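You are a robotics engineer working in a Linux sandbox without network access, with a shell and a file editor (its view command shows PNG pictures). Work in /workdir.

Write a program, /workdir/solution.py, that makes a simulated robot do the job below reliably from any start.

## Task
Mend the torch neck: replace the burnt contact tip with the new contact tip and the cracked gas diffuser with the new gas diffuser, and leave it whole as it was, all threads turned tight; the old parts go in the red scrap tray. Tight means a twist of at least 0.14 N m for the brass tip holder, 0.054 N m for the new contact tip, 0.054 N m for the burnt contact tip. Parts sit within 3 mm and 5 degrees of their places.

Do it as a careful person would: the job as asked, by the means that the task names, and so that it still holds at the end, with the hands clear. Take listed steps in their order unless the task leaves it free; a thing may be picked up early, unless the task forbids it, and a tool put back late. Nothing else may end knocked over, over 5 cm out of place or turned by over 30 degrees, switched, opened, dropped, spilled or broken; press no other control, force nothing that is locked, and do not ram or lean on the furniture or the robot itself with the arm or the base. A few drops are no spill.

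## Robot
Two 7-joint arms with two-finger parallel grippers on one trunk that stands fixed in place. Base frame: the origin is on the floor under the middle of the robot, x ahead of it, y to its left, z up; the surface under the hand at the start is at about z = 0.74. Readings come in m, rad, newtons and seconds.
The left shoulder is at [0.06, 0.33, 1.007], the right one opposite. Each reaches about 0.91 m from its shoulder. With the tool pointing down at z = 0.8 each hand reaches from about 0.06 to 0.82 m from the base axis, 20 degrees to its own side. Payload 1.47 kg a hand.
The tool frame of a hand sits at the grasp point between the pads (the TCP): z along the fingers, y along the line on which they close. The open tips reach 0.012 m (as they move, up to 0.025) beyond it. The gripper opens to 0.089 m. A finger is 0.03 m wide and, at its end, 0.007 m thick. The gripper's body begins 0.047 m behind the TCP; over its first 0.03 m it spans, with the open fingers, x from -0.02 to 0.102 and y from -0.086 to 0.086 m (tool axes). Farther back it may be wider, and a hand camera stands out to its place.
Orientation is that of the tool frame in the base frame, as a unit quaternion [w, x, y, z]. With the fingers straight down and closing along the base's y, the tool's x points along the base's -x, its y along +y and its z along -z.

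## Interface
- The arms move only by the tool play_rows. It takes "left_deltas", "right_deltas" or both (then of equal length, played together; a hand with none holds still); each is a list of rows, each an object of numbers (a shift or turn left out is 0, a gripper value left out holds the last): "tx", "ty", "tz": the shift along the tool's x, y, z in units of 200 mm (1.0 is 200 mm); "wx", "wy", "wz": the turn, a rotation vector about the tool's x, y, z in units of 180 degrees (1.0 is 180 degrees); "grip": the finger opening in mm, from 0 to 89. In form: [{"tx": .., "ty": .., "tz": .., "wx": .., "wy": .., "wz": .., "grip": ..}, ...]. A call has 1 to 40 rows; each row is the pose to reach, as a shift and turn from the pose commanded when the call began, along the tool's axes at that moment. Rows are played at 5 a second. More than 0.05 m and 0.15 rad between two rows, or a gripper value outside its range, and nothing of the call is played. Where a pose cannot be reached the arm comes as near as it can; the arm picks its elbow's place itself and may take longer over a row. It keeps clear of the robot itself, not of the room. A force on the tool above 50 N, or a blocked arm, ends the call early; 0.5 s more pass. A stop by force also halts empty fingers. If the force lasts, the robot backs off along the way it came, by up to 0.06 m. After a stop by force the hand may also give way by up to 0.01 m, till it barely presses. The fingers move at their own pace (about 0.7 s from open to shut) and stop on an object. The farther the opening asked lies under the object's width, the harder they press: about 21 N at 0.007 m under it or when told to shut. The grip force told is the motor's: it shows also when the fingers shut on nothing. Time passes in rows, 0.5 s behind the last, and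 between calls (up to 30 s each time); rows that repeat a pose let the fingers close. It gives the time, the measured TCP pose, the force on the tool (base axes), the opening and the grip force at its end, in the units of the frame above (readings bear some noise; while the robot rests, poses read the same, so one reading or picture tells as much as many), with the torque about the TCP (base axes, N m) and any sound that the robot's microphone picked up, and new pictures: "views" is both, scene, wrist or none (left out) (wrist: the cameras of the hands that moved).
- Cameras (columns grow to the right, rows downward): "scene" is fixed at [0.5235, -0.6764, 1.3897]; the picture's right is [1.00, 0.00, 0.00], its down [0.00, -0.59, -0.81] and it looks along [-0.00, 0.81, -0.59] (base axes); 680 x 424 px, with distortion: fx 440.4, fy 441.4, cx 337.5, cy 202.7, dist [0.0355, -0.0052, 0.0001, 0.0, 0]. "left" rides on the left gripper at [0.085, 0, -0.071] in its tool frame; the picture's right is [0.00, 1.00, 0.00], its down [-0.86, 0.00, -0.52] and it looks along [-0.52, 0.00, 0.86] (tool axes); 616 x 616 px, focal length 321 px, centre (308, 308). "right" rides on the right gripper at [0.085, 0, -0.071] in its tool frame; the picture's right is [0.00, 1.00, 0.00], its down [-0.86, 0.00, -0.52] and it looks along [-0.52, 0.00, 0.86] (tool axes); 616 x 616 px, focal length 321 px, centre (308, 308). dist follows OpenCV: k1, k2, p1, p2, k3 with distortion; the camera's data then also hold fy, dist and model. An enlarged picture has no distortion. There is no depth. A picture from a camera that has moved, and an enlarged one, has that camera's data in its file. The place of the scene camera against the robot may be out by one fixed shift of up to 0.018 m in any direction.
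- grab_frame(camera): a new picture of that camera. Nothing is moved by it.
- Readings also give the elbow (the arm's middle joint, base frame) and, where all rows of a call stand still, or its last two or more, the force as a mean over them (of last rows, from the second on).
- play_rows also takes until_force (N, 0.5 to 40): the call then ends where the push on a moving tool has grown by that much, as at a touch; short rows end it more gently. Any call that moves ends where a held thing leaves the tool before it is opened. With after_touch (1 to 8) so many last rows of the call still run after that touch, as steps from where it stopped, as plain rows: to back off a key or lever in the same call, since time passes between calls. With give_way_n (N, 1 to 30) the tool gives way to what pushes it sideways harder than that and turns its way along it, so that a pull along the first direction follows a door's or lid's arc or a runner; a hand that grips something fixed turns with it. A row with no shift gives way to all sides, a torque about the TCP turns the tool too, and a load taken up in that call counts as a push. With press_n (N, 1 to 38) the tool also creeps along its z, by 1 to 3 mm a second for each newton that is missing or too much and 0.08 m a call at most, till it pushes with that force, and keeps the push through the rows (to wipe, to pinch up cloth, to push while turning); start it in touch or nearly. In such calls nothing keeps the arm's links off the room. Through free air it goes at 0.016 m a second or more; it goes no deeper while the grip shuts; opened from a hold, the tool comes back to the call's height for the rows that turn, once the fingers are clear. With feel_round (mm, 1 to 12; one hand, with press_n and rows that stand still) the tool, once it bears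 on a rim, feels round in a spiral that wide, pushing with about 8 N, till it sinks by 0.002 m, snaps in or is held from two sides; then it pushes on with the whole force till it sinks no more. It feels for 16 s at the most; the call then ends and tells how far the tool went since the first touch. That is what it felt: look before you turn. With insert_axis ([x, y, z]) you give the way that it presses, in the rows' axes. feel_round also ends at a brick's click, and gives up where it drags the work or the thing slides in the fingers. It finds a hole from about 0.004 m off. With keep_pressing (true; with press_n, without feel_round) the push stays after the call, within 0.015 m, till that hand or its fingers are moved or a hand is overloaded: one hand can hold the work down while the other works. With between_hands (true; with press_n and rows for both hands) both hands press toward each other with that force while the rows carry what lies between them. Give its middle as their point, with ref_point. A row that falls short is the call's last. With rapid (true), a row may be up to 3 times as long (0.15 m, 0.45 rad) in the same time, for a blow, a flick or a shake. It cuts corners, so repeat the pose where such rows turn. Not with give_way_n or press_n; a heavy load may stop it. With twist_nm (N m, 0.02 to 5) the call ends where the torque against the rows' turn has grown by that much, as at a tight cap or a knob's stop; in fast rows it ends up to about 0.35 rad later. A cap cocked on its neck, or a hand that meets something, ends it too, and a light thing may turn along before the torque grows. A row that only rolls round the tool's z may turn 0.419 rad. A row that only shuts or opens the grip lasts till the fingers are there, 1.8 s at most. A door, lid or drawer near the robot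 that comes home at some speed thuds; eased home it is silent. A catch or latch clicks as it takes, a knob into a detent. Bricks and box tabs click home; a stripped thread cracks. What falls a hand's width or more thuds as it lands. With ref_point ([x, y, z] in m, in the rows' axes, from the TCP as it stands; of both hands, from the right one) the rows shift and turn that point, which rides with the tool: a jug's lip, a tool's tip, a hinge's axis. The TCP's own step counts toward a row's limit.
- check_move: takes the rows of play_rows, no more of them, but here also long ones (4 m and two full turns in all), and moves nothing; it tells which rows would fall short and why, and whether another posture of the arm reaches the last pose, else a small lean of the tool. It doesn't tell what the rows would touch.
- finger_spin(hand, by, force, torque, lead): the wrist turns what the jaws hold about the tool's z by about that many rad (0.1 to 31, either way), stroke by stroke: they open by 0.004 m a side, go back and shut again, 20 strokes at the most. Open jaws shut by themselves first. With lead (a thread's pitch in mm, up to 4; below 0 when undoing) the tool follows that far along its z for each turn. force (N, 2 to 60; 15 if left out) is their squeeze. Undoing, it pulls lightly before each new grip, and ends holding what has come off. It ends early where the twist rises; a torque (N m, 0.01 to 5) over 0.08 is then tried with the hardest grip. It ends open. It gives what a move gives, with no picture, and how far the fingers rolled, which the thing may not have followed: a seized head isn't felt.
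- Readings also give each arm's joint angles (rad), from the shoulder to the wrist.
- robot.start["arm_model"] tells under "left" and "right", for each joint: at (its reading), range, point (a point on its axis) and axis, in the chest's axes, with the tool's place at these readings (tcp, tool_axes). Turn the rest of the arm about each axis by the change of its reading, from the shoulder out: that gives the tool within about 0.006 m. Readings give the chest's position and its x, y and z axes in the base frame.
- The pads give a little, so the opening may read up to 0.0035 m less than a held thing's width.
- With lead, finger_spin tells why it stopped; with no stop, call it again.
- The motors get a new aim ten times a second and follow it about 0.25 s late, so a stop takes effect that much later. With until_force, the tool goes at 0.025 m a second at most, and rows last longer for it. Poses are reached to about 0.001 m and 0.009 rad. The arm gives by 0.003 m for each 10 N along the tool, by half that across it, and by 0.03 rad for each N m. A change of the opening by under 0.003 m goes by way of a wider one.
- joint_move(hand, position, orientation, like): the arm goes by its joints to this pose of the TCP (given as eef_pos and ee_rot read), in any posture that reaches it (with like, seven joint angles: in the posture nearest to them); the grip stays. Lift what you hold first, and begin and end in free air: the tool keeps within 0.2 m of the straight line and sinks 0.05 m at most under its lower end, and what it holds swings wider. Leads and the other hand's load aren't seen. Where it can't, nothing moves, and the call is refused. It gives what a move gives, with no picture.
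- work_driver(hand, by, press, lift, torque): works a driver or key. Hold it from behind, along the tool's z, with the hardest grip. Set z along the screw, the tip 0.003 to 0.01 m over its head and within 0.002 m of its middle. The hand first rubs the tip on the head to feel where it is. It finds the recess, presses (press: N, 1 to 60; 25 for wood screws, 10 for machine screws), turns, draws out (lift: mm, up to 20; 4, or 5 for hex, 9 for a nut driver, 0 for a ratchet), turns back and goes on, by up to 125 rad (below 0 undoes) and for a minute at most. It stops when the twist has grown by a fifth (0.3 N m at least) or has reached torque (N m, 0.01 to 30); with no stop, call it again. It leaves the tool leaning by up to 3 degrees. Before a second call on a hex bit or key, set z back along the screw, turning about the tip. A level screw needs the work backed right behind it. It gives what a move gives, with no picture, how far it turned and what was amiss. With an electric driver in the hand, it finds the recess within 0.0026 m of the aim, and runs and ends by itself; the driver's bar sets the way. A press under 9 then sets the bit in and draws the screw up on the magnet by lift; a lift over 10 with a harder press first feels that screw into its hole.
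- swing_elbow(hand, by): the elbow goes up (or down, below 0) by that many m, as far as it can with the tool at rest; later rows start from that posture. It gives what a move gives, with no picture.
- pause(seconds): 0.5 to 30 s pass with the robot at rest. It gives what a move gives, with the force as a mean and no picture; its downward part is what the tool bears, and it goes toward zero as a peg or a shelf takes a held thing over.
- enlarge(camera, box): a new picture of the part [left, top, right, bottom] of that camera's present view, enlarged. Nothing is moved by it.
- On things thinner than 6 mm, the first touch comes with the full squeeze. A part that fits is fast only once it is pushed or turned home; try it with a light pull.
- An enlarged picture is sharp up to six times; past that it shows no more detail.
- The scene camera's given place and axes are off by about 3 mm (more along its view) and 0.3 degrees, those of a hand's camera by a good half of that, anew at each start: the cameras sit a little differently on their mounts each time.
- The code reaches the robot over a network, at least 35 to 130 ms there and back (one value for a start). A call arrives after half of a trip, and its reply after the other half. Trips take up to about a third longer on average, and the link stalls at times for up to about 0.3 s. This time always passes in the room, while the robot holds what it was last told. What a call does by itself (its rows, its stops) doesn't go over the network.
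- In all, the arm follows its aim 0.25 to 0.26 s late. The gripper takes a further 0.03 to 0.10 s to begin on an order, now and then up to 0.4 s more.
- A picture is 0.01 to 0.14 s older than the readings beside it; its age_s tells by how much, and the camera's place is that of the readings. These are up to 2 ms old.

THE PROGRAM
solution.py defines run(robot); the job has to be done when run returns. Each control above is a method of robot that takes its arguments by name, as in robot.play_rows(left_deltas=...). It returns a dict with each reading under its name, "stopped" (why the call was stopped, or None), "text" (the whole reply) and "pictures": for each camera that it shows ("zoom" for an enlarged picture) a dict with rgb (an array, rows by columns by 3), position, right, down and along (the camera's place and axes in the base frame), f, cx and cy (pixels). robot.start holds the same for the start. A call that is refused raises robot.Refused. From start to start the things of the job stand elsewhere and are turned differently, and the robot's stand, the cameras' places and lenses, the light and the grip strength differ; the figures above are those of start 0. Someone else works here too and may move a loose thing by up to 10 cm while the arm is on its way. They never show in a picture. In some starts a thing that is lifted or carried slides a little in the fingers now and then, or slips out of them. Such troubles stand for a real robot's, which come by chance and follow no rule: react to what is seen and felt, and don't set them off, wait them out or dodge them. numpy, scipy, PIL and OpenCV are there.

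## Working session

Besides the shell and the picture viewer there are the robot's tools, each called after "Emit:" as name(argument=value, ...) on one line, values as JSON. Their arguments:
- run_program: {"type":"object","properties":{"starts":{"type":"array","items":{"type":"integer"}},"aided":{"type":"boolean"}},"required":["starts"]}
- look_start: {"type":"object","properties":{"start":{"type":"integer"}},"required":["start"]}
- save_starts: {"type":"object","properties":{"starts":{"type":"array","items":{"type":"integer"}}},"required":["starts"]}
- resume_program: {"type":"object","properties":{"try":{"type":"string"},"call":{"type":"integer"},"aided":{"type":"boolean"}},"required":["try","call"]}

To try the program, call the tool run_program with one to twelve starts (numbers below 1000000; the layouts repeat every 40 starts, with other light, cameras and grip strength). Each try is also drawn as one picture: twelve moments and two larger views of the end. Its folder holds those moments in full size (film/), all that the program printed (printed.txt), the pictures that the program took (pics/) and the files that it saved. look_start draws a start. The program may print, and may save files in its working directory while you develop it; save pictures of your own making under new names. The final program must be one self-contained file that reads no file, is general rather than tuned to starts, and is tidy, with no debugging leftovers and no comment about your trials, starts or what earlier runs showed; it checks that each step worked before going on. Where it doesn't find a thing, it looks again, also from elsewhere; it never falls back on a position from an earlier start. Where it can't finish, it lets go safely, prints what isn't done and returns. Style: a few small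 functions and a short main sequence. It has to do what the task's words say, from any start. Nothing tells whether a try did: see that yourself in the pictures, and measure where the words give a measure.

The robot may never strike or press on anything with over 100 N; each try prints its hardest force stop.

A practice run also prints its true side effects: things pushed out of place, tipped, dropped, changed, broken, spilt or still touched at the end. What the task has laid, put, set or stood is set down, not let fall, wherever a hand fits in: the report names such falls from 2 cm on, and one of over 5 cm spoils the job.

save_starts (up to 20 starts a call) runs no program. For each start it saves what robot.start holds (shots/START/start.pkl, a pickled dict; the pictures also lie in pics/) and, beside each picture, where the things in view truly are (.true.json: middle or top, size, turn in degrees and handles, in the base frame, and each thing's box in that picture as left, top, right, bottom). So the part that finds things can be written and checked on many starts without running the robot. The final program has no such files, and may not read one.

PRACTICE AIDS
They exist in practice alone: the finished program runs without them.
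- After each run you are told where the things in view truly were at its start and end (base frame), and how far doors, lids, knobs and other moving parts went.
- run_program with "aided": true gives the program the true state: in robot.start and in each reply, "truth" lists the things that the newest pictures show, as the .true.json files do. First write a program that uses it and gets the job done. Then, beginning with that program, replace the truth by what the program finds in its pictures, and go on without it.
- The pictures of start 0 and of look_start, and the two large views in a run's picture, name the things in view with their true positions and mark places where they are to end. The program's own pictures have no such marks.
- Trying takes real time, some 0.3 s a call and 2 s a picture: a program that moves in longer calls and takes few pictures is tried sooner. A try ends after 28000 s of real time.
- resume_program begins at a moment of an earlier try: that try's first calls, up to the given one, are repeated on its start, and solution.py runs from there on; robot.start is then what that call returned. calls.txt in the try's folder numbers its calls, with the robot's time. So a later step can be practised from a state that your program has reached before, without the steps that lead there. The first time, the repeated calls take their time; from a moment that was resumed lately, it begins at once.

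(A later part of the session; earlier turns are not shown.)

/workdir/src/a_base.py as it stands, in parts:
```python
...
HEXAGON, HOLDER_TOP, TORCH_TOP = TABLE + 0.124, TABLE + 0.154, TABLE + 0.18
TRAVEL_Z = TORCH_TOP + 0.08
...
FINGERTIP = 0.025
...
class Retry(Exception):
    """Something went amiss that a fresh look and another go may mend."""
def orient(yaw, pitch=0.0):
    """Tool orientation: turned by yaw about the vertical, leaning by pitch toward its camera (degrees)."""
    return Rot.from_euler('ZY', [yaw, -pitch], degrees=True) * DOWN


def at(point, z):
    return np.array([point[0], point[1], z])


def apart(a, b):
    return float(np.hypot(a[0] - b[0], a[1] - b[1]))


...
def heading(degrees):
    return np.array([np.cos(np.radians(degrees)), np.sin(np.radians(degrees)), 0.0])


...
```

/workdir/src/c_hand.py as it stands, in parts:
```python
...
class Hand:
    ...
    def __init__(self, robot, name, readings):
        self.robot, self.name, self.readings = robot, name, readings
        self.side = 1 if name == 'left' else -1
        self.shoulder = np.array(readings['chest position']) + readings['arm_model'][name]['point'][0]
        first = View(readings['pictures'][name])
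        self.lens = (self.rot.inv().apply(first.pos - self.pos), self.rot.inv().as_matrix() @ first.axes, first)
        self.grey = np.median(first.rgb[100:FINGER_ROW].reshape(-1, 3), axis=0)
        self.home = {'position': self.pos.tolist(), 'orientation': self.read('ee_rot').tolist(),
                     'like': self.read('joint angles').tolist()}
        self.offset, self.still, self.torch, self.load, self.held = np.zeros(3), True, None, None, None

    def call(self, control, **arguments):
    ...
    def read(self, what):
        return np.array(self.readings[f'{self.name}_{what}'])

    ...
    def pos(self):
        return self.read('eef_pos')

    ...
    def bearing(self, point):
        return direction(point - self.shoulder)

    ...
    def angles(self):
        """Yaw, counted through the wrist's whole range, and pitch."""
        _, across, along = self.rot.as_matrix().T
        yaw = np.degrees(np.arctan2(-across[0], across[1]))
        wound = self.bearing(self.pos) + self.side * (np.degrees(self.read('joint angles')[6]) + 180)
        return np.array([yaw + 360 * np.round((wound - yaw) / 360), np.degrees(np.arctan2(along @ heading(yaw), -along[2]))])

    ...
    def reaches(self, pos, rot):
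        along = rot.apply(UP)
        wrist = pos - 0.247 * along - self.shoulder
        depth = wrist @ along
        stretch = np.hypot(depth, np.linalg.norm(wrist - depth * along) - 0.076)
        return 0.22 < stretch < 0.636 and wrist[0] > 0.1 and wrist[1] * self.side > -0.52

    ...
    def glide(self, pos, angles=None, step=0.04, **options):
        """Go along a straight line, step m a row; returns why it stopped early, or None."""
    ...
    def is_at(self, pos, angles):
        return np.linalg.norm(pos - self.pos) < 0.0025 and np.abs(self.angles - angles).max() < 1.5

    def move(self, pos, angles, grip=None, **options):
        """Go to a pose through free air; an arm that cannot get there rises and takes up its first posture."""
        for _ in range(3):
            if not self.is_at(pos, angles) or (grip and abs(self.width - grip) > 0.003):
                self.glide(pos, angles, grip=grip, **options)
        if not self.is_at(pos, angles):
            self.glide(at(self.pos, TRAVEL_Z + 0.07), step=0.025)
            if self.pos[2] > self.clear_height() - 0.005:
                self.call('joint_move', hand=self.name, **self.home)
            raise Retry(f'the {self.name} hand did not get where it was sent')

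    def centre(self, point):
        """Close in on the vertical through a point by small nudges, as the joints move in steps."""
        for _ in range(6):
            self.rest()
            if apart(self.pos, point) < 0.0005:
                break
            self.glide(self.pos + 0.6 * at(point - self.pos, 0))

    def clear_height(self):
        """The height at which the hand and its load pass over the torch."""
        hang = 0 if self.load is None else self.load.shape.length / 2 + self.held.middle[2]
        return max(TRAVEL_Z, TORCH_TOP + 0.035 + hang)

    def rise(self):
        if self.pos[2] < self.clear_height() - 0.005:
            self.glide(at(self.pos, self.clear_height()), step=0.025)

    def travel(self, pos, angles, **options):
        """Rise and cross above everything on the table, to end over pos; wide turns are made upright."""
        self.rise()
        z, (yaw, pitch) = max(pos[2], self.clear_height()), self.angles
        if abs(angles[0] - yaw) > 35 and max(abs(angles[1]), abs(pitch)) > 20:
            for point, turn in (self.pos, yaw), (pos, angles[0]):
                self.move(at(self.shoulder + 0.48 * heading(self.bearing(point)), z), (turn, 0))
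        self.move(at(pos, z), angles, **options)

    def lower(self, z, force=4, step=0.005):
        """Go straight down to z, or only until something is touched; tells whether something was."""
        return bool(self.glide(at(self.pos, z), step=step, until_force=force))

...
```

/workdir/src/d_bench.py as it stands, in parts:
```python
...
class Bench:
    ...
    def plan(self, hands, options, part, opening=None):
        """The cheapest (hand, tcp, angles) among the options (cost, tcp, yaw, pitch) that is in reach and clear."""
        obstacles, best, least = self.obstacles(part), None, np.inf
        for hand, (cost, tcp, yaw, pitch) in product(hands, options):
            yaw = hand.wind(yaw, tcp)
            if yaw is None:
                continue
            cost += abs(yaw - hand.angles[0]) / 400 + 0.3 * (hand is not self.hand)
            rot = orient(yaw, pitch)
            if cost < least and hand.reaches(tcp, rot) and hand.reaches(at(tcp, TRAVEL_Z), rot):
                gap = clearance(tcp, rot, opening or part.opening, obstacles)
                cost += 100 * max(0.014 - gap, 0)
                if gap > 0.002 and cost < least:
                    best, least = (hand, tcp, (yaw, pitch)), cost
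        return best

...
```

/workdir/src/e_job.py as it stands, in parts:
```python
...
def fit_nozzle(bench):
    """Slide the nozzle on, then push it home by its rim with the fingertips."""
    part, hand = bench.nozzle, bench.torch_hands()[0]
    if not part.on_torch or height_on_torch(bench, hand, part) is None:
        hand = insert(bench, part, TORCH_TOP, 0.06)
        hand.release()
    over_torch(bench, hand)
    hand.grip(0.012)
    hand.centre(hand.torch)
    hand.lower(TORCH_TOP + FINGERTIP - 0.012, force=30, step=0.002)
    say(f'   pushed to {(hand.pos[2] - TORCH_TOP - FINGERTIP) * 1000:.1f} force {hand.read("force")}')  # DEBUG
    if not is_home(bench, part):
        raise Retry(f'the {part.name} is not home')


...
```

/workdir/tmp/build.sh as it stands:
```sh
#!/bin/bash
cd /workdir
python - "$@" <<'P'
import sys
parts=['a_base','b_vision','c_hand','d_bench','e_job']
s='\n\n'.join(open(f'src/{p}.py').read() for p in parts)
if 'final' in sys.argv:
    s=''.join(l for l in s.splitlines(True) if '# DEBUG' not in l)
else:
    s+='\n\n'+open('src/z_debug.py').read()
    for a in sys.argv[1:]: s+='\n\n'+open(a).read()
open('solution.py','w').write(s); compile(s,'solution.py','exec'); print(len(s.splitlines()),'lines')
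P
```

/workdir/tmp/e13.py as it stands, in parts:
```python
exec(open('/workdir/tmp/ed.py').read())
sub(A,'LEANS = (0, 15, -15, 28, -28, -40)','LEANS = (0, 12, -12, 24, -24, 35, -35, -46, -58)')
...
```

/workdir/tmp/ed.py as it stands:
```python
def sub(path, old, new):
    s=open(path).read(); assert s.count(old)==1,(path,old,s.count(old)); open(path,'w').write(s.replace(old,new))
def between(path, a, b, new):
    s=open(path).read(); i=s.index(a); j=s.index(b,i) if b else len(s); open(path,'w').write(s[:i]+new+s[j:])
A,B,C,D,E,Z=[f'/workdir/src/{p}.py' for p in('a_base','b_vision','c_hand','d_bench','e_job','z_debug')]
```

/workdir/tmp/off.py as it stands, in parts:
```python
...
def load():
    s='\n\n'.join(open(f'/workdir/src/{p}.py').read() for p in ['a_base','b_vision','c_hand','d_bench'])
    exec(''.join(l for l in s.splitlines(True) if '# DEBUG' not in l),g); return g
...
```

```bash
cd /workdir; python - <<'P'
exec(open('/workdir/tmp/ed.py').read())
sub(E,"hand.lower(TORCH_TOP + FINGERTIP - 0.012, force=30, step=0.002)","hand.lower(TORCH_TOP + FINGERTIP - 0.018, force=30, step=0.002)")
P
tmp/build.sh; ls tmp | tr '\n' ' '; echo; ls pics | head -30; ls runs | head -20 | tr '\n' ' '; ls runs/001*/pics runs/002*/pics 2>/dev/null | head -60 | tr '\n' ' '
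```

```text
1261 lines
a.png ba.py ba2.py build.sh c1.py c2.py cams.py col.txt e10.py e11.py e12.py e13.py e2.py e3.py e4.py e5.py e6.py e7.py e8.py e9.py ed.py geo.py hs0.png hs20.png ld.py lib.py log.txt m1.png mont.py mounts.pkl o1.py o10.py o2.py o3.py o4.py o5.py o6.py o7.py o8.py o9.py off.py s.jpg sheet.py sheet0.png sheet12.png sheet24.png sheet36.png v1.py v2.py v3.py x1.py x2.py x3.py x4.py x5.py x6.py 
002_start1 004_start0 005_start0 006_start0 007_start0 008_start0 009_start0 010_start0 011_start0 012_start0 012_start17 012_start2 012_start22 012_start24 012_start25 012_start28 012_start31 013_start0 014_start0 015_start0 runs/002_start1/pics: 000_left.json 000_left.png 000_right.json 000_right.png 000_scene.json 000_scene.png 
```

```bash
cd /workdir; cp solution.py tmp/current_debug.py; cat > solution.py <<'P'
import cv2
def run(robot):
    r = robot.enlarge(camera='scene', box=[405, 70, 680, 345])
    cv2.imwrite('leaflet_zoom.png', cv2.resize(r['pictures']['zoom']['rgb'][:, :, ::-1], None, fx=1.6, fy=1.6, interpolation=cv2.INTER_CUBIC))
    raise SystemExit
P
ls runs/004_start0 runs/004_start0/pics runs/005_start0/pics | tr '\n' ' ' | cut -c1-1500; cp tmp/current_debug.py solution.py
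```

```text
runs/004_start0: board.png calls.txt film film.png pics printed.txt r1.png r1z.png r2.png r2z0.png r2z1.png r2z2.png r2z3.png solution.py torch.png  runs/004_start0/pics: 000_left.json 000_left.png 000_right.json 000_right.png 000_scene.json 000_scene.png 001_zoom.json 001_zoom.png 002_zoom.json 002_zoom.png 004_right.json 004_right.png 005_zoom.json 005_zoom.png 007_right.json 007_right.png 008_zoom.json 008_zoom.png 009_zoom.json 009_zoom.png 010_zoom.json 010_zoom.png 011_zoom.json 011_zoom.png  runs/005_start0/pics: 000_left.json 000_left.png 000_right.json 000_right.png 000_scene.json 000_scene.png 002_left.json 002_left.png 003_zoom.json 003_zoom.png 007_zoom.json 007_zoom.png 010_right.json 010_right.png 011_zoom.json 011_zoom.png 024_zoom.json 024_zoom.png 034_zoom.json 034_zoom.png 035_zoom.json 035_zoom.png 036_right.json 036_right.png 
```

```bash
cd /workdir; python - <<'P'
import cv2,numpy as np
ims=[cv2.imread(f'runs/004_start0/{n}.png') for n in ('r2z0','r2z1','r2z2','r2z3')]
print([i.shape for i in ims])
ims=[cv2.resize(i,(600,600)) for i in ims]
cv2.imwrite('tmp/leaf.jpg',np.vstack([np.hstack(ims[:2]),np.hstack(ims[2:])]))
P
```

```text
[(616, 616, 3), (616, 616, 3), (616, 616, 3), (616, 616, 3)]
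```

View /workdir/tmp/leaf.jpg

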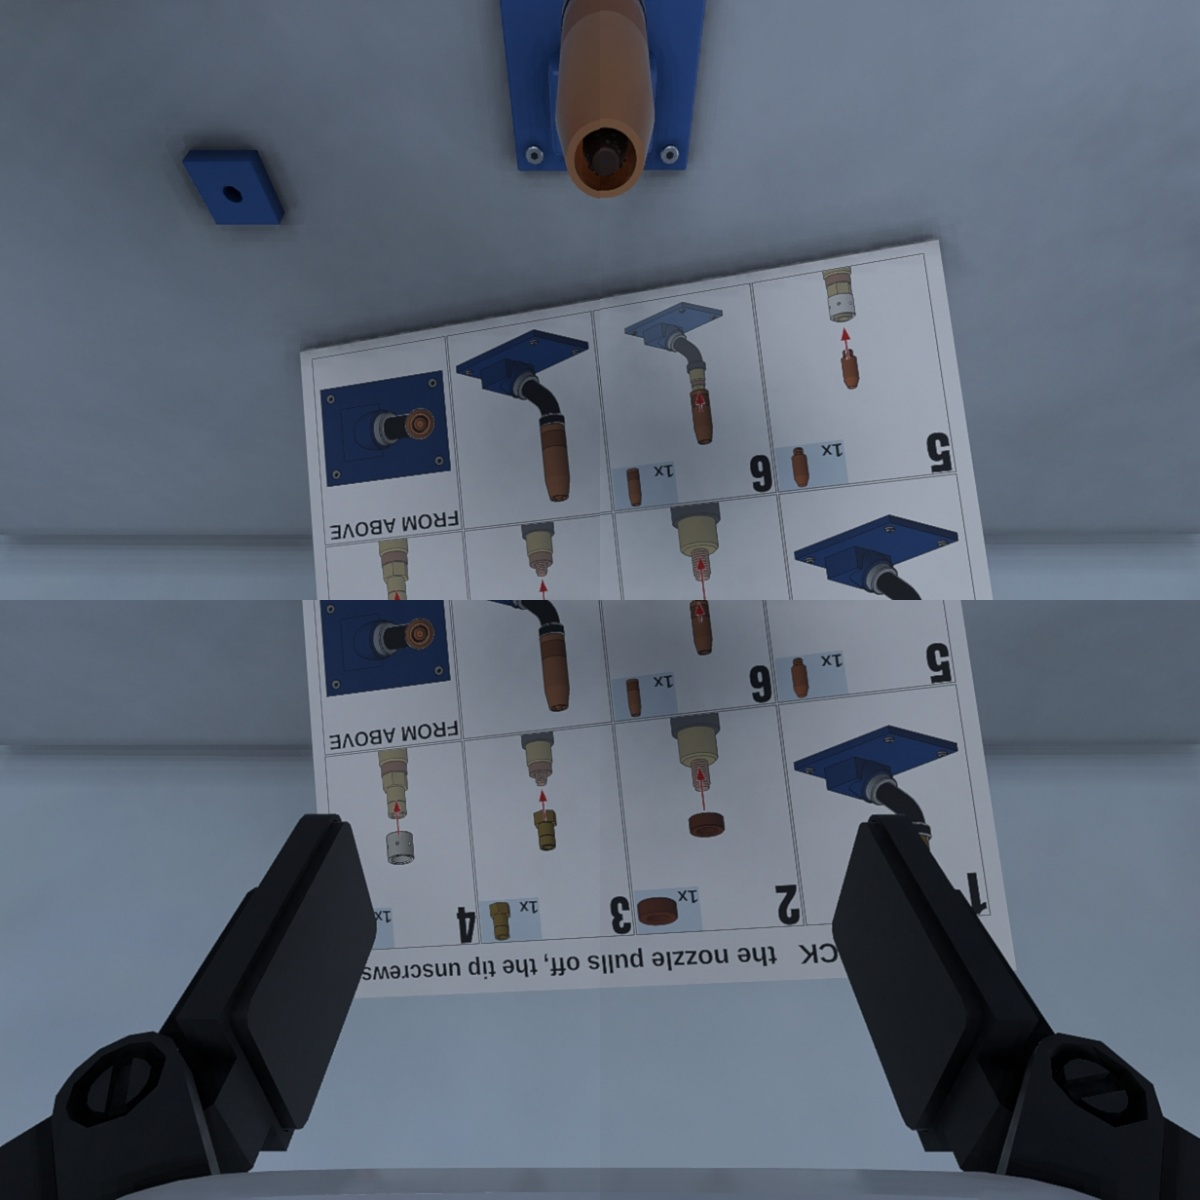

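Emit:
run_program(starts=[132,133,134,135,136,137,138,139,140,141,142,143])

```text
start 132: the program ran to its end; ended at 551 s after 241 calls; force stops 0; side effects: none; picture: runs/031_start132/film.png
truly, at the start (base frame, m): new gas diffuser middle [0.377, 0.105, 0.749], turned 59.0 degrees; new contact tip middle [0.461, -0.098, 0.756], turned -145.0 degrees; copper nozzle middle [0.545, -0.1, 0.879], turned -90.0 degrees; burnt contact tip middle [0.545, -0.1, 0.904], turned -90.0 degrees; neck scrap tray top [0.465, -0.217, 0.744], turned -58.0 degrees; red scrap tray middle [0.465, -0.217, 0.752], turned -58.0 degrees
truly, at the end (base frame, m): new gas diffuser middle [0.545, -0.1, 0.883], turned 84.0 degrees; new contact tip middle [0.545, -0.1, 0.904], turned -138.0 degrees; copper nozzle middle [0.545, -0.1, 0.879], turned -97.0 degrees; burnt contact tip middle [0.456, -0.199, 0.76], turned -124.0 degrees; cracked gas diffuser middle [0.475, -0.235, 0.753], turned -119.0 degrees; neck scrap tray top [0.465, -0.217, 0.744], turned -58.0 degrees; red scrap tray middle [0.465, -0.217, 0.752], turned -58.0 degrees
t 550.8 calls 241
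291 SLID s=0.63 burnt contact tip by [ 2.8 -0.3  5.4] 3.8 deg

start 133: the program ran to its end; ended at 570 s after 255 calls; force stops 0; side effects: none; picture: runs/031_start133/film.png
truly, at the start (base frame, m): new gas diffuser middle [0.455, 0.047, 0.749], turned 124.0 degrees; new contact tip middle [0.578, 0.093, 0.756], turned 107.0 degrees; copper nozzle middle [0.545, -0.1, 0.879], turned -90.0 degrees; burnt contact tip middle [0.545, -0.1, 0.904], turned -90.0 degrees; neck scrap tray top [0.549, -0.308, 0.744], turned -98.0 degrees; red scrap tray middle [0.549, -0.308, 0.752], turned -98.0 degrees
truly, at the end (base frame, m): brown insulator middle [0.545, -0.1, 0.86], turned -90.0 degrees; new gas diffuser middle [0.545, -0.1, 0.883], turned 120.0 degrees; brass tip holder middle [0.545, -0.1, 0.879], turned -104.0 degrees; new contact tip middle [0.545, -0.1, 0.904], turned 55.0 degrees; copper nozzle middle [0.545, -0.1, 0.879], turned -88.0 degrees; burnt contact tip middle [0.552, -0.285, 0.76], turned -172.0 degrees; cracked gas diffuser middle [0.544, -0.329, 0.753], turned -163.0 degrees; neck scrap tray top [0.549, -0.308, 0.744], turned -98.0 degrees; red scrap tray middle [0.549, -0.308, 0.752], turned -98.0 degrees
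t 569.9 calls 255

start 134: the program ran to its end; ended at 677 s after 351 calls; force stops 0; side effects: none; picture: runs/031_start134/film.png
truly, at the start (base frame, m): new gas diffuser middle [0.655, 0.143, 0.749], turned -113.0 degrees; new contact tip middle [0.568, 0.046, 0.756], turned 85.0 degrees; copper nozzle middle [0.645, -0.05, 0.879], turned -90.0 degrees; burnt contact tip middle [0.645, -0.05, 0.904], turned -90.0 degrees; neck scrap tray top [0.564, -0.112, 0.744], turned -77.0 degrees
truly, at the end (base frame, m): new gas diffuser middle [0.645, -0.049, 0.883], turned -49.0 degrees; new contact tip middle [0.645, -0.05, 0.904], turned -174.0 degrees; copper nozzle middle [0.645, -0.049, 0.879], turned -85.0 degrees; burnt contact tip middle [0.558, -0.089, 0.76], turned -141.0 degrees; neck scrap tray top [0.564, -0.111, 0.744], turned -77.0 degrees
t 677.3 calls 351
344 SLID s=0.59 new gas diffuser by [-2.9 -0.5  3.1] -2.8 deg
348 SLID s=0.57 new gas diffuser by [-0.2 -0.4  0.3] 0.2 deg
376 RETRY fit_diffuser: the new gas diffuser is no longer where it was

start 135: the program ran to its end; ended at 620 s after 302 calls; force stops 0; side effects: none; picture: runs/031_start135/film.png
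truly, at the start (base frame, m): new gas diffuser middle [0.461, 0.1, 0.749], turned 14.0 degrees; new contact tip middle [0.578, 0.205, 0.756], turned 102.0 degrees; copper nozzle middle [0.595, 0.0, 0.879], turned -90.0 degrees; burnt contact tip middle [0.595, 0.0, 0.904], turned -90.0 degrees; neck scrap tray top [0.48, -0.009, 0.744], turned -94.0 degrees; red scrap tray middle [0.48, -0.009, 0.752], turned -94.0 degrees
truly, at the end (base frame, m): brown insulator middle [0.595, 0.0, 0.86], turned -90.0 degrees; new gas diffuser middle [0.595, 0.0, 0.883], turned 97.0 degrees; brass tip holder middle [0.595, 0.0, 0.879], turned -103.0 degrees; new contact tip middle [0.595, 0.0, 0.904], turned 57.0 degrees; copper nozzle middle [0.595, 0.0, 0.879], turned -90.0 degrees; burnt contact tip middle [0.482, 0.014, 0.76], turned 166.0 degrees; cracked gas diffuser middle [0.479, -0.031, 0.753], turned -167.0 degrees; neck scrap tray top [0.48, -0.009, 0.744], turned -94.0 degrees
t 619.5 calls 302

start 136: the program ran to its end; ended at 606 s after 280 calls; force stops 0; side effects: none; picture: runs/031_start136/film.png
truly, at the start (base frame, m): new gas diffuser middle [0.498, 0.182, 0.749], turned -110.0 degrees; new contact tip middle [0.453, 0.251, 0.756], turned -64.0 degrees; copper nozzle middle [0.545, 0.0, 0.879], turned -90.0 degrees; burnt contact tip middle [0.545, 0.0, 0.904], turned -90.0 degrees; neck scrap tray top [0.474, -0.165, 0.744], turned -86.0 degrees; red scrap tray middle [0.474, -0.165, 0.752], turned -86.0 degrees
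truly, at the end (base frame, m): brown insulator middle [0.545, 0.0, 0.86], turned -90.0 degrees; new gas diffuser middle [0.545, 0.0, 0.883], turned 168.0 degrees; brass tip holder middle [0.545, 0.0, 0.879], turned -105.0 degrees; new contact tip middle [0.545, 0.0, 0.904], turned -68.0 degrees; copper nozzle middle [0.545, 0.0, 0.879], turned -90.0 degrees; burnt contact tip middle [0.473, -0.14, 0.76], turned -179.0 degrees; cracked gas diffuser middle [0.475, -0.186, 0.753], turned -172.0 degrees; neck scrap tray top [0.474, -0.165, 0.744], turned -86.0 degrees; red scrap tray middle [0.474, -0.165, 0.752], turned -86.0 degrees
t 606.1 calls 280

start 137: the program ran to its end; ended at 678 s after 327 calls; force stops 0; side effects: none; picture: runs/031_start137/film.png
truly, at the start (base frame, m): new gas diffuser middle [0.61, 0.112, 0.749], turned -110.0 degrees; new contact tip middle [0.593, -0.119, 0.746], turned 1.0 degrees; copper nozzle middle [0.545, -0.05, 0.879], turned -90.0 degrees; burnt contact tip middle [0.545, -0.05, 0.904], turned -90.0 degrees; neck scrap tray top [0.551, -0.246, 0.744], turned -106.0 degrees; red scrap tray middle [0.551, -0.246, 0.752], turned -106.0 degrees
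truly, at the end (base frame, m): new gas diffuser middle [0.545, -0.05, 0.883], turned -163.0 degrees; new contact tip middle [0.545, -0.05, 0.904], turned 137.0 degrees; copper nozzle middle [0.545, -0.05, 0.879], turned -97.0 degrees; burnt contact tip middle [0.557, -0.226, 0.76], turned 165.0 degrees; cracked gas diffuser middle [0.547, -0.268, 0.753], turned 179.0 degrees; neck scrap tray top [0.551, -0.246, 0.744], turned -106.0 degrees; red scrap tray middle [0.551, -0.246, 0.752], turned -106.0 degrees
t 677.4 calls 327
456 SLID s=0.74 new contact tip by [-0.1  0.2  3.1] -0.3 deg

start 138: the program ran to its end; ended at 639 s after 318 calls; force stops 0; side effects: none; picture: runs/031_start138/film.png
truly, at the start (base frame, m): new gas diffuser middle [0.592, -0.015, 0.749], turned -110.0 degrees; new contact tip middle [0.451, 0.219, 0.756], turned 113.0 degrees; copper nozzle middle [0.545, 0.1, 0.879], turned -90.0 degrees; burnt contact tip middle [0.545, 0.1, 0.904], turned -90.0 degrees; neck scrap tray top [0.497, -0.027, 0.744], turned -113.0 degrees; red scrap tray middle [0.497, -0.027, 0.752], turned -113.0 degrees
truly, at the end (base frame, m): brown insulator middle [0.545, 0.1, 0.86], turned -90.0 degrees; new gas diffuser middle [0.545, 0.1, 0.883], turned 68.0 degrees; brass tip holder middle [0.545, 0.1, 0.879], turned -104.0 degrees; new contact tip middle [0.545, 0.1, 0.904], turned 83.0 degrees; copper nozzle middle [0.545, 0.1, 0.879], turned -91.0 degrees; burnt contact tip middle [0.505, -0.007, 0.76], turned 122.0 degrees; cracked gas diffuser middle [0.488, -0.049, 0.753], turned 164.0 degrees; neck scrap tray top [0.497, -0.027, 0.744], turned -113.0 degrees
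t 638.8 calls 318

start 139: the program ran to its end; ended at 688 s after 352 calls; force stops 0; side effects: none; picture: runs/031_start139/film.png
truly, at the start (base frame, m): new gas diffuser middle [0.618, 0.125, 0.749], turned 51.0 degrees; new contact tip middle [0.697, 0.056, 0.756], turned -42.0 degrees; copper nozzle middle [0.595, -0.1, 0.879], turned -90.0 degrees; burnt contact tip middle [0.595, -0.1, 0.904], turned -90.0 degrees; neck scrap tray top [0.496, -0.204, 0.744], turned -109.0 degrees; red scrap tray middle [0.496, -0.204, 0.752], turned -109.0 degrees
truly, at the end (base frame, m): brown insulator middle [0.595, -0.1, 0.86], turned -90.0 degrees; new gas diffuser middle [0.595, -0.099, 0.883], turned 100.0 degrees; brass tip holder middle [0.595, -0.1, 0.879], turned -104.0 degrees; new contact tip middle [0.595, -0.1, 0.904], turned 106.0 degrees; copper nozzle middle [0.595, -0.1, 0.879], turned -91.0 degrees; burnt contact tip middle [0.502, -0.181, 0.76], turned 174.0 degrees; cracked gas diffuser middle [0.489, -0.225, 0.753], turned -172.0 degrees; neck scrap tray top [0.496, -0.204, 0.744], turned -109.0 degrees; red scrap tray middle [0.496, -0.204, 0.752], turned -109.0 degrees
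t 688.0 calls 352
398 RETRY fit_tip: the new contact tip slipped out of the fingers

start 140: the program ran to its end; ended at 621 s after 295 calls; force stops 0; side effects: none; picture: runs/031_start140/film.png
truly, at the start (base frame, m): new gas diffuser middle [0.536, 0.013, 0.749], turned 39.0 degrees; new contact tip middle [0.473, 0.128, 0.756], turned -165.0 degrees; copper nozzle middle [0.595, 0.1, 0.879], turned -90.0 degrees; burnt contact tip middle [0.595, 0.1, 0.904], turned -90.0 degrees; neck scrap tray top [0.518, -0.089, 0.744], turned -111.0 degrees; red scrap tray middle [0.518, -0.089, 0.752], turned -111.0 degrees
truly, at the end (base frame, m): brown insulator middle [0.595, 0.1, 0.86], turned -90.0 degrees; new gas diffuser middle [0.595, 0.1, 0.883], turned 143.0 degrees; brass tip holder middle [0.595, 0.1, 0.879], turned -104.0 degrees; new contact tip middle [0.595, 0.1, 0.904], turned 162.0 degrees; copper nozzle middle [0.595, 0.1, 0.879], turned -89.0 degrees; burnt contact tip middle [0.528, -0.068, 0.76], turned -52.0 degrees; cracked gas diffuser middle [0.51, -0.11, 0.753], turned -37.0 degrees; neck scrap tray top [0.518, -0.089, 0.744], turned -111.0 degrees
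t 620.8 calls 295

start 141: the program ran to its end; ended at 590 s after 289 calls; force stops 0; side effects: none; picture: runs/031_start141/film.png
truly, at the start (base frame, m): new gas diffuser middle [0.606, -0.099, 0.749], turned 1.0 degrees; new contact tip middle [0.574, 0.075, 0.756], turned 165.0 degrees; copper nozzle middle [0.545, 0.0, 0.879], turned -90.0 degrees; burnt contact tip middle [0.545, 0.0, 0.904], turned -90.0 degrees; neck scrap tray top [0.431, -0.096, 0.744], turned -68.0 degrees; red scrap tray middle [0.431, -0.096, 0.752], turned -68.0 degrees
truly, at the end (base frame, m): brown insulator middle [0.545, 0.0, 0.86], turned -90.0 degrees; new gas diffuser middle [0.545, 0.0, 0.883], turned 19.0 degrees; brass tip holder middle [0.545, 0.0, 0.879], turned -104.0 degrees; new contact tip middle [0.545, 0.0, 0.904], turned -102.0 degrees; copper nozzle middle [0.545, 0.0, 0.879], turned -81.0 degrees; burnt contact tip middle [0.422, -0.073, 0.76], turned -162.0 degrees; cracked gas diffuser middle [0.44, -0.118, 0.753], turned -154.0 degrees; neck scrap tray top [0.431, -0.096, 0.744], turned -68.0 degrees
t 590.2 calls 289

start 142: the program ran to its end; ended at 367 s after 205 calls; force stops 0; side effects: none; picture: runs/031_start142/film.png
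truly, at the start (base frame, m): new gas diffuser middle [0.562, 0.266, 0.749], turned -6.0 degrees; new contact tip middle [0.544, 0.019, 0.756], turned 70.0 degrees; copper nozzle middle [0.645, 0.05, 0.879], turned -90.0 degrees; burnt contact tip middle [0.645, 0.05, 0.904], turned -90.0 degrees; neck scrap tray top [0.639, -0.108, 0.744], turned -113.0 degrees
truly, at the end (base frame, m): brown insulator middle [0.645, 0.05, 0.86], turned -90.0 degrees; brass tip holder middle [0.645, 0.05, 0.879], turned -104.0 degrees; new contact tip middle [0.544, 0.019, 0.756], turned 70.0 degrees; copper nozzle middle [0.427, 0.013, 0.78], turned -96.0 degrees; burnt contact tip middle [0.464, -0.109, 0.756], turned -52.0 degrees; cracked gas diffuser middle [0.632, -0.124, 0.753], turned 0.0 degrees; neck scrap tray top [0.64, -0.108, 0.744], turned -113.0 degrees
Stopped, as the robot refused a move: it found no way there; nothing moved. Not done: scrapping the burnt tip, checking the tray, fitting the new diffuser, fitting the new tip, putting the nozzle back.
t 366.9 calls 197
322 RETRY scrap: the robot refused a move: it found no way there; nothing moved
325 RETRY scrap: the robot refused a move: it found no way there; nothing moved
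328 RETRY scrap: the robot refused a move: it found no way there; nothing moved
332 RETRY scrap: the robot refused a move: it found no way there; nothing moved
335 RETRY scrap: the robot refused a move: it found no way there; nothing moved
338 RETRY scrap: the robot refused a move: it found no way there; nothing moved
342 RETRY scrap: the robot refused a move: it found no way there; nothing moved
345 RETRY scrap: the robot refused a move: it found no way there; nothing moved
345 STUCK the robot refused a move: it found no way there; nothing moved

start 143: the program ran to its end; ended at 580 s after 273 calls; force stops 0; side effects: none; picture: runs/031_start143/film.png
truly, at the start (base frame, m): new gas diffuser middle [0.477, 0.036, 0.749], turned 45.0 degrees; new contact tip middle [0.605, -0.018, 0.756], turned -100.0 degrees; copper nozzle middle [0.545, 0.05, 0.879], turned -90.0 degrees; burnt contact tip middle [0.545, 0.05, 0.904], turned -90.0 degrees; neck scrap tray top [0.5, -0.164, 0.744], turned -116.0 degrees; red scrap tray middle [0.5, -0.164, 0.752], turned -116.0 degrees
truly, at the end (base frame, m): brown insulator middle [0.545, 0.05, 0.86], turned -90.0 degrees; new gas diffuser middle [0.545, 0.05, 0.883], turned -129.0 degrees; brass tip holder middle [0.545, 0.05, 0.879], turned -103.0 degrees; new contact tip middle [0.545, 0.05, 0.904], turned -15.0 degrees; copper nozzle middle [0.544, 0.05, 0.879], turned -101.0 degrees; burnt contact tip middle [0.508, -0.145, 0.76], turned 154.0 degrees; cracked gas diffuser middle [0.489, -0.181, 0.753], turned 152.0 degrees; neck scrap tray top [0.5, -0.163, 0.744], turned -116.0 degrees; red scrap tray middle [0.5, -0.163, 0.752], turned -116.0 degrees
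t 579.9 calls 273
```

```bash
cd /workdir; awk '/== scrapping the burnt/{f=1} f' runs/031_start142/log.txt | cut -c1-380 | sed -n '8,36p'; tail -32 runs/031_start142/log.txt | cut -c1-260
```

```text
[ 194.4]       .135 l play_r 1 {'grip': np.float64(26.1)} p[0.6438 0.0507 0.9655] a[19.5  0. ] w25.5/0.0 F[-0.5  0.2 -0.2] Tz0.0 j[ 0.4  0.7  0.1  1.1 -0.1  1.4 -2.3] 
[ 196.8]       .136 l play_r 9 {'until_force': 6} p[0.6449 0.051  0.9221] a[19.5  0. ] w25.5/0.1 F[ 0.3  0.3 -1.1] Tz0.01 j[ 0.4  0.7  0.1  1.2 -0.1  1.3 -2.3] 
[ 197.8]       .137 l pause 0  p[0.6448 0.0508 0.9224] a[19.5  0. ] w25.5/0.1 F[-0.9  0.5  0.1] Tz0.0 j[ 0.4  0.7  0.1  1.2 -0.1  1.3 -2.3] 
[ 198.6]       .138 l play_r 1  p[0.6442 0.0499 0.9226] a[19.5  0. ] w25.5/0.1 F[-0.6  0.4  0.4] Tz0.0 j[ 0.4  0.7  0.1  1.2 -0.1  1.2 -2.3] 
[ 199.6]       .139 l pause 0  p[0.6442 0.0501 0.9226] a[19.5  0. ] w25.5/0.1 F[0.4 0.5 0.1] Tz0.01 j[ 0.4  0.7  0.1  1.2 -0.1  1.2 -2.3] 
[ 262.2]       .140 l finger 0 {'by': -31, 'lead': np.float64(-1.25), 'force': 20} p[0.6451 0.0499 0.9266] a[328.8  -0.1] w19.0/0.1 F[-0.3 -0.6  0.8] Tz-0.04 j[ 0.7  0.7 -0.5  1.2  0.3  1.3  2.9] !! ['fingers rolled: -17.977', 'strokes: 6']
[ 307.4]       .141 l finger 0 {'by': -31, 'lead': np.float64(-1.25), 'force': 60} p[0.6452 0.0508 0.9327] a[318.1  -0.1] w11.8/27.5 F[ 0.4 -0.8  0.7] Tz-0.02 j[ 0.7  0.7 -0.4  1.2  0.2  1.3  2.7] !! ['fingers rolled: -9.25', 'strokes: 4', 'stopped: it has come off its thread and is still held']
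[ 308.2]       .142 l play_r 1 {'grip': 0} p[0.6452 0.0509 0.9325] a[318.1  -0.1] w11.8/27.7 F[-0.3 -0.8  0. ] Tz-0.03 j[ 0.7  0.7 -0.4  1.2  0.2  1.3  2.7] 
[ 310.1]       .143 l play_r 7  p[0.6459 0.0512 0.9512] a[318.1  -0.1] w11.8/28.5 F[-0.9  0.4 -0.2] Tz-0.02 j[ 0.7  0.7 -0.4  1.1  0.2  1.3  2.7] 
[ 312.1]       .144 l play_r 7  p[0.646  0.0513 0.9695] a[318.2  -0.1] w11.8/27.7 F[ 0.  -1.   0.5] Tz0.05 j[ 0.7  0.7 -0.4  1.1  0.2  1.4  2.7] 
[ 313.0]       .145 l play_r 2  p[0.646  0.0494 0.9994] a[318.2  -0.2] w11.8/27.8 F[ 0.9 -0.3 -1.8] Tz-0.03 j[ 0.6  0.7 -0.4  1.   0.2  1.5  2.8] 
[ 314.1]       .146 l pause 0  p[0.6461 0.0495 0.9999] a[318.2  -0.1] w11.8/27.5 F[-1.   0.2  0.2] Tz0.03 j[ 0.6  0.7 -0.4  1.   0.2  1.5  2.7] 
[ 314.1]    see#147 inspect burnt contact tip l s=0.70 same=True tool [ 0.2 -0.6 19.4] ax [ 0.009  0.001 -1.   ] exp [ 0.1  0.  18.8]
[ 316.3]       .148 l play_r 7  p[ 0.645  -0.0812  1.0007] a[285.2  15. ] w11.8/27.5 F[0.8 0.6 0.3] Tz0.03 j[ 0.6  0.8 -0.2  0.9  0.3  1.3  2.3] 
[ 317.0]       .149 l play_r 1  p[ 0.6466 -0.0839  0.9993] a[285.2  15. ] w11.8/28.5 F[-0.1  0.2  0.1] Tz-0.04 j[ 0.6  0.8 -0.2  0.8  0.3  1.3  2.3] 
[ 318.1]       .150 l pause 0  p[ 0.6465 -0.0839  0.9995] a[285.2  15. ] w11.8/27.7 F[ 0.6 -0.1 -1.1] Tz-0.03 j[ 0.6  0.8 -0.2  0.8  0.3  1.3  2.3] 
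[ 318.1]    see#151 inspect burnt contact tip l s=0.70 same=True tool [-0.1 -0.7 18.6] ax [ 0.014 -0.    -1.   ] exp [ 0.1  0.  18.8]
[ 318.1]    tray [ 639. -108.] [118.  89.] 67 leaflet 1.00
[ 318.1] put burnt contact tip left [ 0.6466 -0.0829  0.7789] [105. -15.]
[ 319.7]       .153 l play_r 22  p[ 0.6453 -0.0844  0.9986] a[271.4  12.8] w11.8/27.5 F[-0.5 -0.8 -0.3] Tz-0.03 j[ 0.6  1.  -0.1  0.4  0.3  1.6  2.1] !! ['left hand out of reach, approached as far as the arm can: row 3 (row 3: the arm is stretched; short by 0.001 m and 0.087 rad)']
[ 320.4]       .154 l play_r 22  p[ 0.645  -0.0837  0.9989] a[270.5  12.8] w11.8/28.4 F[-0.7 -0.5  0.3] Tz-0.01 j[ 0.6  1.  -0.1  0.4  0.3  1.6  2.1] !! ['left hand out of reach, approached as far as the arm can: row 1 (row 1: the arm is stretched; short by 0.001 m and 0.105 rad)']
[ 321.2]       .155 l play_r 22  p[ 0.6429 -0.0833  0.998 ] a[269.9  12.8] w11.8/28.1 F[-0.4  0.2  0.4] Tz0.0 j[ 0.6  1.  -0.1  0.5  0.2  1.5  2.1] !! ['left hand out of reach, approached as far as the arm can: row 1 (row 1: the arm is stretched; short by 0.001 m and 0.105 rad)']
[ 321.9]       .156 l play_r 3  p[ 0.6439 -0.0828  1.0011] a[270.   12.8] w11.8/27.7 F[ 0.1  0.3 -0.4] Tz0.03 j[ 0.6  1.  -0.1  0.4  0.2  1.6  2.1] !! ['left hand out of reach, approached as far as the arm can: row 1 (row 1: the arm is stretched; short by 0.022 m and 0.0 rad)']
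[ 321.9] RETRY scrap: the robot refused a move: it found no way there; nothing moved
[ 322.8]       .157 l play_r 22  p[ 0.6429 -0.0825  1.001 ] a[268.9  12.4] w11.8/27.9 F[ 0.9 -0.5  0. ] Tz0.01 j[ 0.6  1.  -0.1  0.4  0.2  1.6  2.1] !! ['left hand out of reach, approached as far as the arm can: row 1 (row 1: the arm is stretched; short by 0.001 m and 0.105 rad)']
[ 323.7]       .158 l play_r 22  p[ 0.642  -0.0818  1.0003] a[268.4  12.3] w11.8/28.1 F[-0.8  0.5 -0.4] Tz0.01 j[ 0.6  1.1 -0.1  0.3  0.2  1.6  2.1] !! ['left hand out of reach, approached as far as the arm can: row 1 (row 1: the arm is stretched; short by 0.002 m and 0.105 rad)']
[ 324.5]       .159 l play_r 22  p[ 0.6408 -0.0805  1.    ] a[267.4  12.3] w11.8/27.5 F[-0.1  0.5  0.1] Tz0.01 j[ 0.6  1.1 -0.1  0.3  0.2  1.7  2.1] !! ['left hand out of reach, approached as far as the arm can: row 1 (row 1: the arm is stretched; short by 0.002 m and 0.087 rad)']
[ 325.2]       .160 l play_r 3  p[ 0.6399 -0.0799  1.0036] a[267.4  12.3] w11.8/28.4 F[-0.3 -0.3 -1.3] Tz0.06 j[ 0.6  1.1 -0.1  0.3  0.2  1.7  2.1] !! ['left hand out of reach, approached as far as the arm can: row 1 (row 1: the arm is stretched; short by 0.02 m and 0.0 rad)']
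[ 325.2] RETRY scrap: the robot refused a move: it found no way there; nothing moved
[ 334.8] RETRY scrap: the robot refused a move: it found no way there; nothing moved
[ 335.7]       .173 l play_r 22  p[ 0.6302 -0.07    1.0098] a[257.8  10.8] w11.8/27.7 F[-0.1 -0.9 -0.4] Tz-0.01 j[ 0.5  1.1 -0.   0.3  0.2  1.7  1.9] !! ['left hand out of reach, approached as far as the arm can: row 1 (row 1: the arm is stretched; short by 0.
[ 336.4]       .174 l play_r 22  p[ 0.6298 -0.0697  1.009 ] a[256.6  10.8] w11.8/27.7 F[ 0.1 -0.3 -0.2] Tz0.0 j[ 0.5  1.  -0.   0.4  0.2  1.7  1.9] !! ['left hand out of reach, approached as far as the arm can: row 1 (row 1: the arm is stretched; short by 0.00
[ 337.2]       .175 l play_r 22  p[ 0.6296 -0.069   1.0086] a[255.8  10.5] w11.8/27.9 F[0.  0.8 0.8] Tz0.02 j[ 0.6  1.  -0.   0.4  0.2  1.7  1.9] !! ['left hand out of reach, approached as far as the arm can: row 1 (row 1: the arm is stretched; short by 0.001 
[ 337.9]       .176 l play_r 3  p[ 0.6276 -0.0687  1.0122] a[255.8  10.5] w11.8/28.1 F[0.1 0.1 0.3] Tz0.02 j[ 0.6  1.  -0.   0.4  0.2  1.7  1.9] !! ['left hand out of reach, approached as far as the arm can: row 1 (row 1: the arm is stretched; short by 0.018 m
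[ 337.9] RETRY scrap: the robot refused a move: it found no way there; nothing moved
[ 339.0]       .177 l play_r 22  p[ 0.6271 -0.0683  1.0123] a[255.4  10.5] w11.8/27.9 F[0.3 0.3 0. ] Tz-0.02 j[ 0.6  1.  -0.   0.5  0.2  1.6  1.9] !! ['left hand out of reach, approached as far as the arm can: row 1 (row 1: the arm is stretched; short by 0.002
[ 340.1]       .178 l play_r 22  p[ 0.6264 -0.0681  1.0117] a[254.4  10.3] w11.8/27.5 F[ 0.5 -0.3 -0.1] Tz0.01 j[0.6 1.  0.  0.5 0.2 1.7 1.9] !! ['left hand out of reach, approached as far as the arm can: row 1 (row 1: the arm is stretched; short by 0.003 m an
[ 340.8]       .179 l play_r 22  p[ 0.6258 -0.0673  1.0108] a[252.8  10.2] w11.8/28.2 F[ 0.5  1.1 -0.7] Tz-0.04 j[0.5 1.  0.  0.4 0.2 1.7 1.8] !! ['left hand out of reach, approached as far as the arm can: row 1 (row 1: the arm is stretched; short by 0.002 m a
[ 341.7]       .180 l play_r 3  p[ 0.6243 -0.0661  1.0162] a[252.9  10.2] w11.8/28.4 F[-0.2 -0.3 -0.9] Tz-0.01 j[0.5 1.  0.  0.4 0.2 1.7 1.8] !! ['left hand out of reach, approached as far as the arm can: row 1 (row 1: the arm is stretched; short by 0.013 m an
[ 341.7] RETRY scrap: the robot refused a move: it found no way there; nothing moved
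[ 342.5]       .181 l play_r 22  p[ 0.6244 -0.0663  1.0154] a[251.4   9.8] w11.8/27.9 F[ 0.   0.1 -0.2] Tz-0.01 j[0.6 1.  0.  0.4 0.2 1.7 1.8] !! ['left hand out of reach, approached as far as the arm can: row 1 (row 1: the arm is stretched; short by 0.002 m a
[ 343.4]       .182 l play_r 22  p[ 0.6233 -0.0654  1.0153] a[250.5   9.8] w11.8/27.8 F[-0.4 -0.1 -0.3] Tz0.02 j[0.6 1.  0.  0.4 0.2 1.7 1.8] !! ['left hand out of reach, approached as far as the arm can: row 1 (row 1: the arm is stretched; short by 0.003 m an
[ 344.3]       .183 l play_r 22  p[ 0.6227 -0.0648  1.0142] a[250.1   9.7] w11.8/27.8 F[ 0.8  0.  -0.3] Tz-0.01 j[0.6 1.  0.  0.3 0.2 1.7 1.8] !! ['left hand out of reach, approached as far as the arm can: row 1 (row 1: the arm is stretched; short by 0.003 m a
[ 345.1]       .184 l play_r 3  p[ 0.6218 -0.0642  1.0184] a[250.1   9.8] w11.8/27.6 F[ 0.6 -0.6 -0.6] Tz-0.02 j[0.5 1.  0.  0.3 0.2 1.7 1.8] !! ['left hand out of reach, approached as far as the arm can: row 1 (row 1: the arm is stretched; short by 0.015 m an
[ 345.1] RETRY scrap: the robot refused a move: it found no way there; nothing moved
[ 345.1] STUCK the robot refused a move: it found no way there; nothing moved
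[ 347.1]       .185 l play_r 5  p[ 0.4625 -0.111   0.9985] a[254.8  -0.3] w11.8/27.8 F[-0.4 -0.7 -0.6] Tz0.02 j[ 0.9  0.4 -0.   1.4  0.   1.3  2.1] 
[ 348.1]       .186 l pause 0  p[ 0.4631 -0.1108  0.9987] a[254.8  -0.3] w11.8/27.8 F[-0.6 -1.2 -0.1] Tz0.0 j[ 0.9  0.4 -0.   1.4  0.   1.3  2.1] 
[ 348.1]    see#187 inspect burnt contact tip l s=0.72 same=True tool [-0.4 -0.8 18.8] ax [ 0.014 -0.    -1.   ] exp [ 0.1  0.  18.8]
[ 348.1]    tray [ 639. -107.] [119.  90.] 67 leaflet 1.00
[ 348.1] put burnt contact tip left [ 0.464  -0.1099  0.7753] [255.   0.]
[ 350.9]       .189 l play_r 8  p[ 0.4642 -0.1103  0.811 ] a[254.8  -0.1] w11.8/28.1 F[1.1 0.2 0.6] Tz0.01 j[ 0.9  0.6 -0.   1.7  0.   0.9  2.1] 
[ 352.7]       .190 l play_r 6 {'until_force': 4} p[ 0.4638 -0.109   0.7798] a[254.8  -0.3] w11.8/27.5 F[0.2 0.  0.5] Tz0.02 j[ 0.9  0.7 -0.   1.7  0.   0.8  2.1] 
[ 354.7]       .191 l play_r 17 {'until_force': 2} p[ 0.4644 -0.1087  0.7761] a[254.8  -0.3] w11.8/27.9 F[0.2 0.4 0.5] Tz0.02 j[ 0.9  0.7 -0.   1.7  0.   0.8  2.1] !! ["stopped in row 7 (left hand): the force on the tool changed by as much as was asked; the co
[ 355.8]       .192 l pause 0  p[ 0.4644 -0.1086  0.7761] a[254.8  -0.3] w11.8/27.9 F[ 0.4  0.8 -0.3] Tz0.01 j[ 0.9  0.7 -0.   1.7  0.   0.8  2.1] 
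[ 355.8]    touched at 0.8 mm, force [ 0.4  0.8 -0.3]
[ 356.9]       .193 l play_r 1 {'grip': 23.8} p[ 0.4643 -0.1086  0.776 ] a[254.8  -0.3] w23.5/0.1 F[0.3 0.1 0. ] Tz0.02 j[ 0.9  0.7 -0.   1.7  0.   0.8  2.1] 
[ 358.2]       .194 l play_r 4  p[ 0.4641 -0.1083  0.8029] a[254.8  -0.3] w23.5/0.0 F[-1.1  0.1  0.2] Tz-0.01 j[ 0.9  0.6 -0.   1.7  0.   0.9  2.1] 
[ 360.4]       .195 l play_r 8  p[ 0.4635 -0.109   0.9979] a[254.8  -0.3] w23.5/0.1 F[-0.4  0.1 -0.2] Tz0.01 j[ 0.9  0.4 -0.   1.4  0.   1.3  2.1] 
[ 365.3]       .196 l play_r 22  p[0.3775 0.3315 1.0645] a[95.9 -0.4] w23.5/0.1 F[-0.3  0.2  0. ] Tz-0.03 j[ 0.7 -0.7 -0.5  2.3 -0.3  1.5 -1.2] 
[ 366.9]       .197 l play_r 5  p[0.3589 0.4307 1.0809] a[60.4 -0.1] w23.5/0.1 F[-0.5 -0.4 -0.3] Tz0.02 j[ 0.8 -0.8 -0.7  2.2 -0.5  1.7 -1.9] 
```

```bash
cd /workdir; grep " r " runs/031_start142/log.txt | grep "j\[" | sed 's/^\[ *\([0-9.]*\)\] *\.\([0-9]*\) r \([a-z_]*\).* p\(\[[^]]*\]\) a\(\[[^]]*\]\).* j\(\[[^]]*\]\).*/\2 \3 \4 \5 \6/' | awk 'NR%2==0' | head -48
```

```text
3 play_r [ 0.4887 -0.0588  1.1502] [0. 0.] [ 1.   0.2 -0.5  1.3  0.1  1.7 -2.6]
13 play_r [ 0.3647 -0.4277  1.0772] [-59.9   0.1] [ 0.5 -0.7 -0.6  2.2 -0.4  1.5 -2. ]
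29 play_r [0.5675 0.0036 1.0088] [ 7.9 -0.2] [ 0.9  0.5 -0.5  1.3  0.2  1.4 -2.8]
31 pause [0.5733 0.004  1.0111] [8.1 0.2] [ 0.9  0.5 -0.5  1.2  0.2  1.4 -2.8]
34 play_r [ 0.3594 -0.4306  1.0799] [-60.1  -0. ] [ 0.5 -0.7 -0.6  2.2 -0.4  1.6 -2. ]
```

```bash
cd /workdir; python - <<'P'
exec(open('/workdir/tmp/ed.py').read())
between(C,"    def move(self, pos, angles, grip=None, **options):","    def centre(self, point):",'''    def drawn_in(self, point, z):
        """A place at an easy distance from the shoulder, toward a point."""
        return at(self.shoulder + 0.48 * heading(self.bearing(point)), z)

    def move(self, pos, angles, grip=None, **options):
        """Go to a pose through free air; an arm that cannot get there draws back and takes up its first posture."""
        for _ in range(3):
            if not self.is_at(pos, angles) or (grip and abs(self.width - grip) > 0.003):
                self.glide(pos, angles, grip=grip, **options)
        if not self.is_at(pos, angles):
            self.failures.append((pos, angles[0]))
            self.rise()
            if self.pos[2] > self.clear_height() - 0.03:
                self.glide(self.drawn_in(self.pos, TRAVEL_Z + 0.07), (self.angles[0], 0))
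                self.call('joint_move', hand=self.name, **self.home)
            raise Retry(f'the {self.name} hand did not get where it was sent')

''')
between(C,"    def travel(self, pos, angles, **options):","    def lower(self, z, force=4, step=0.005):",'''    def travel(self, pos, angles, **options):
        """Rise and cross above everything on the table, to end over pos; awkward turns are made upright, drawn in."""
        self.rise()
        goal, now = at(pos, max(pos[2], self.clear_height())), self.angles
        way = zip(np.linspace(self.pos, goal, 14)[1:-1], np.linspace(now, angles, 14)[1:-1])
        steep = abs(angles[0] - now[0]) > 35 and max(abs(angles[1]), abs(now[1])) > 20
        if steep or not all(self.reaches(point, orient(*turn)) for point, turn in way):
            self.move(self.drawn_in(self.pos, goal[2]), (now[0], 0))
            self.move(self.drawn_in(goal, goal[2]), (angles[0], 0))
        self.move(goal, angles, **options)

''')
sub(C,"""        self.offset, self.still, self.torch, self.load, self.held = np.zeros(3), True, None, None, None
""","""        self.offset, self.still, self.failures = np.zeros(3), True, []
        self.torch = self.load = self.held = None
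""")
sub(D,"""            rot = orient(yaw, pitch)
            if cost < least and""","""            cost += sum(apart(tcp, pos) < 0.04 and abs(yaw - turn) < 20 for pos, turn in hand.failures)
            rot = orient(yaw, pitch)
            if cost < least and""")
P
sed -n '/def drawn_in/,/def centre/p;/def travel/,/def lower/p' src/c_hand.py | grep -n "def " ; tmp/build.sh; python - <<'P'
import json,glob
f=sorted(glob.glob('/workdir/shots/*/pics/*scene*.true.json')+glob.glob('/workdir/shots/*/*scene*.true.json'))[0]
for t in json.load(open(f)) if isinstance(json.load(open(f)),list) else json.load(open(f)).get('things',[]): print(str(t)[:330])
P
grep -h "out of reach" runs/03[01]*/log.txt | sed 's/.*!! //' | cut -c1-90 | sed 's/row [0-9]*//g' | sort | uniq -c; grep -l "out of reach" runs/03[01]*/log.txt
```

```text
1:    def drawn_in(self, point, z):
5:    def move(self, pos, angles, grip=None, **options):
18:    def centre(self, point):
19:    def travel(self, pos, angles, **options):
30:    def lower(self, z, force=4, step=0.005):
1271 lines
{'name': 'new gas diffuser', 'centre': [0.503, 0.086, 0.749], 'size': [0.019, 0.019, 0.018], 'yaw': 62.0, 'tilt': 0, 'foot_top_z': [0.74, 0.758], 'box': [322, 230, 330, 241]}
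{'name': 'new contact tip', 'centre': [0.532, 0.311, 0.756], 'size': [0.012, 0.012, 0.033], 'yaw': -14.0, 'tilt': 0, 'foot_top_z': [0.74, 0.773], 'box': [337, 172, 341, 183]}
{'name': 'copper nozzle', 'centre': [0.595, 0.0, 0.879], 'size': [0.026, 0.026, 0.081], 'yaw': -90.0, 'tilt': 0, 'foot_top_z': [0.838, 0.919], 'box': [364, 191, 380, 233]}
{'name': 'burnt contact tip', 'centre': [0.595, 0.0, 0.904], 'size': [0.012, 0.012, 0.033], 'yaw': -90.0, 'tilt': 0, 'foot_top_z': [0.887, 0.92]}
{'name': 'neck scrap tray', 'top': [0.532, -0.197, 0.744], 'size': [0.114, 0.084], 'yaw': -63.0}
     32 ['left hand out of reach, approached as far as the arm can:  (: the arm is stret
runs/031_start142/log.txt
```

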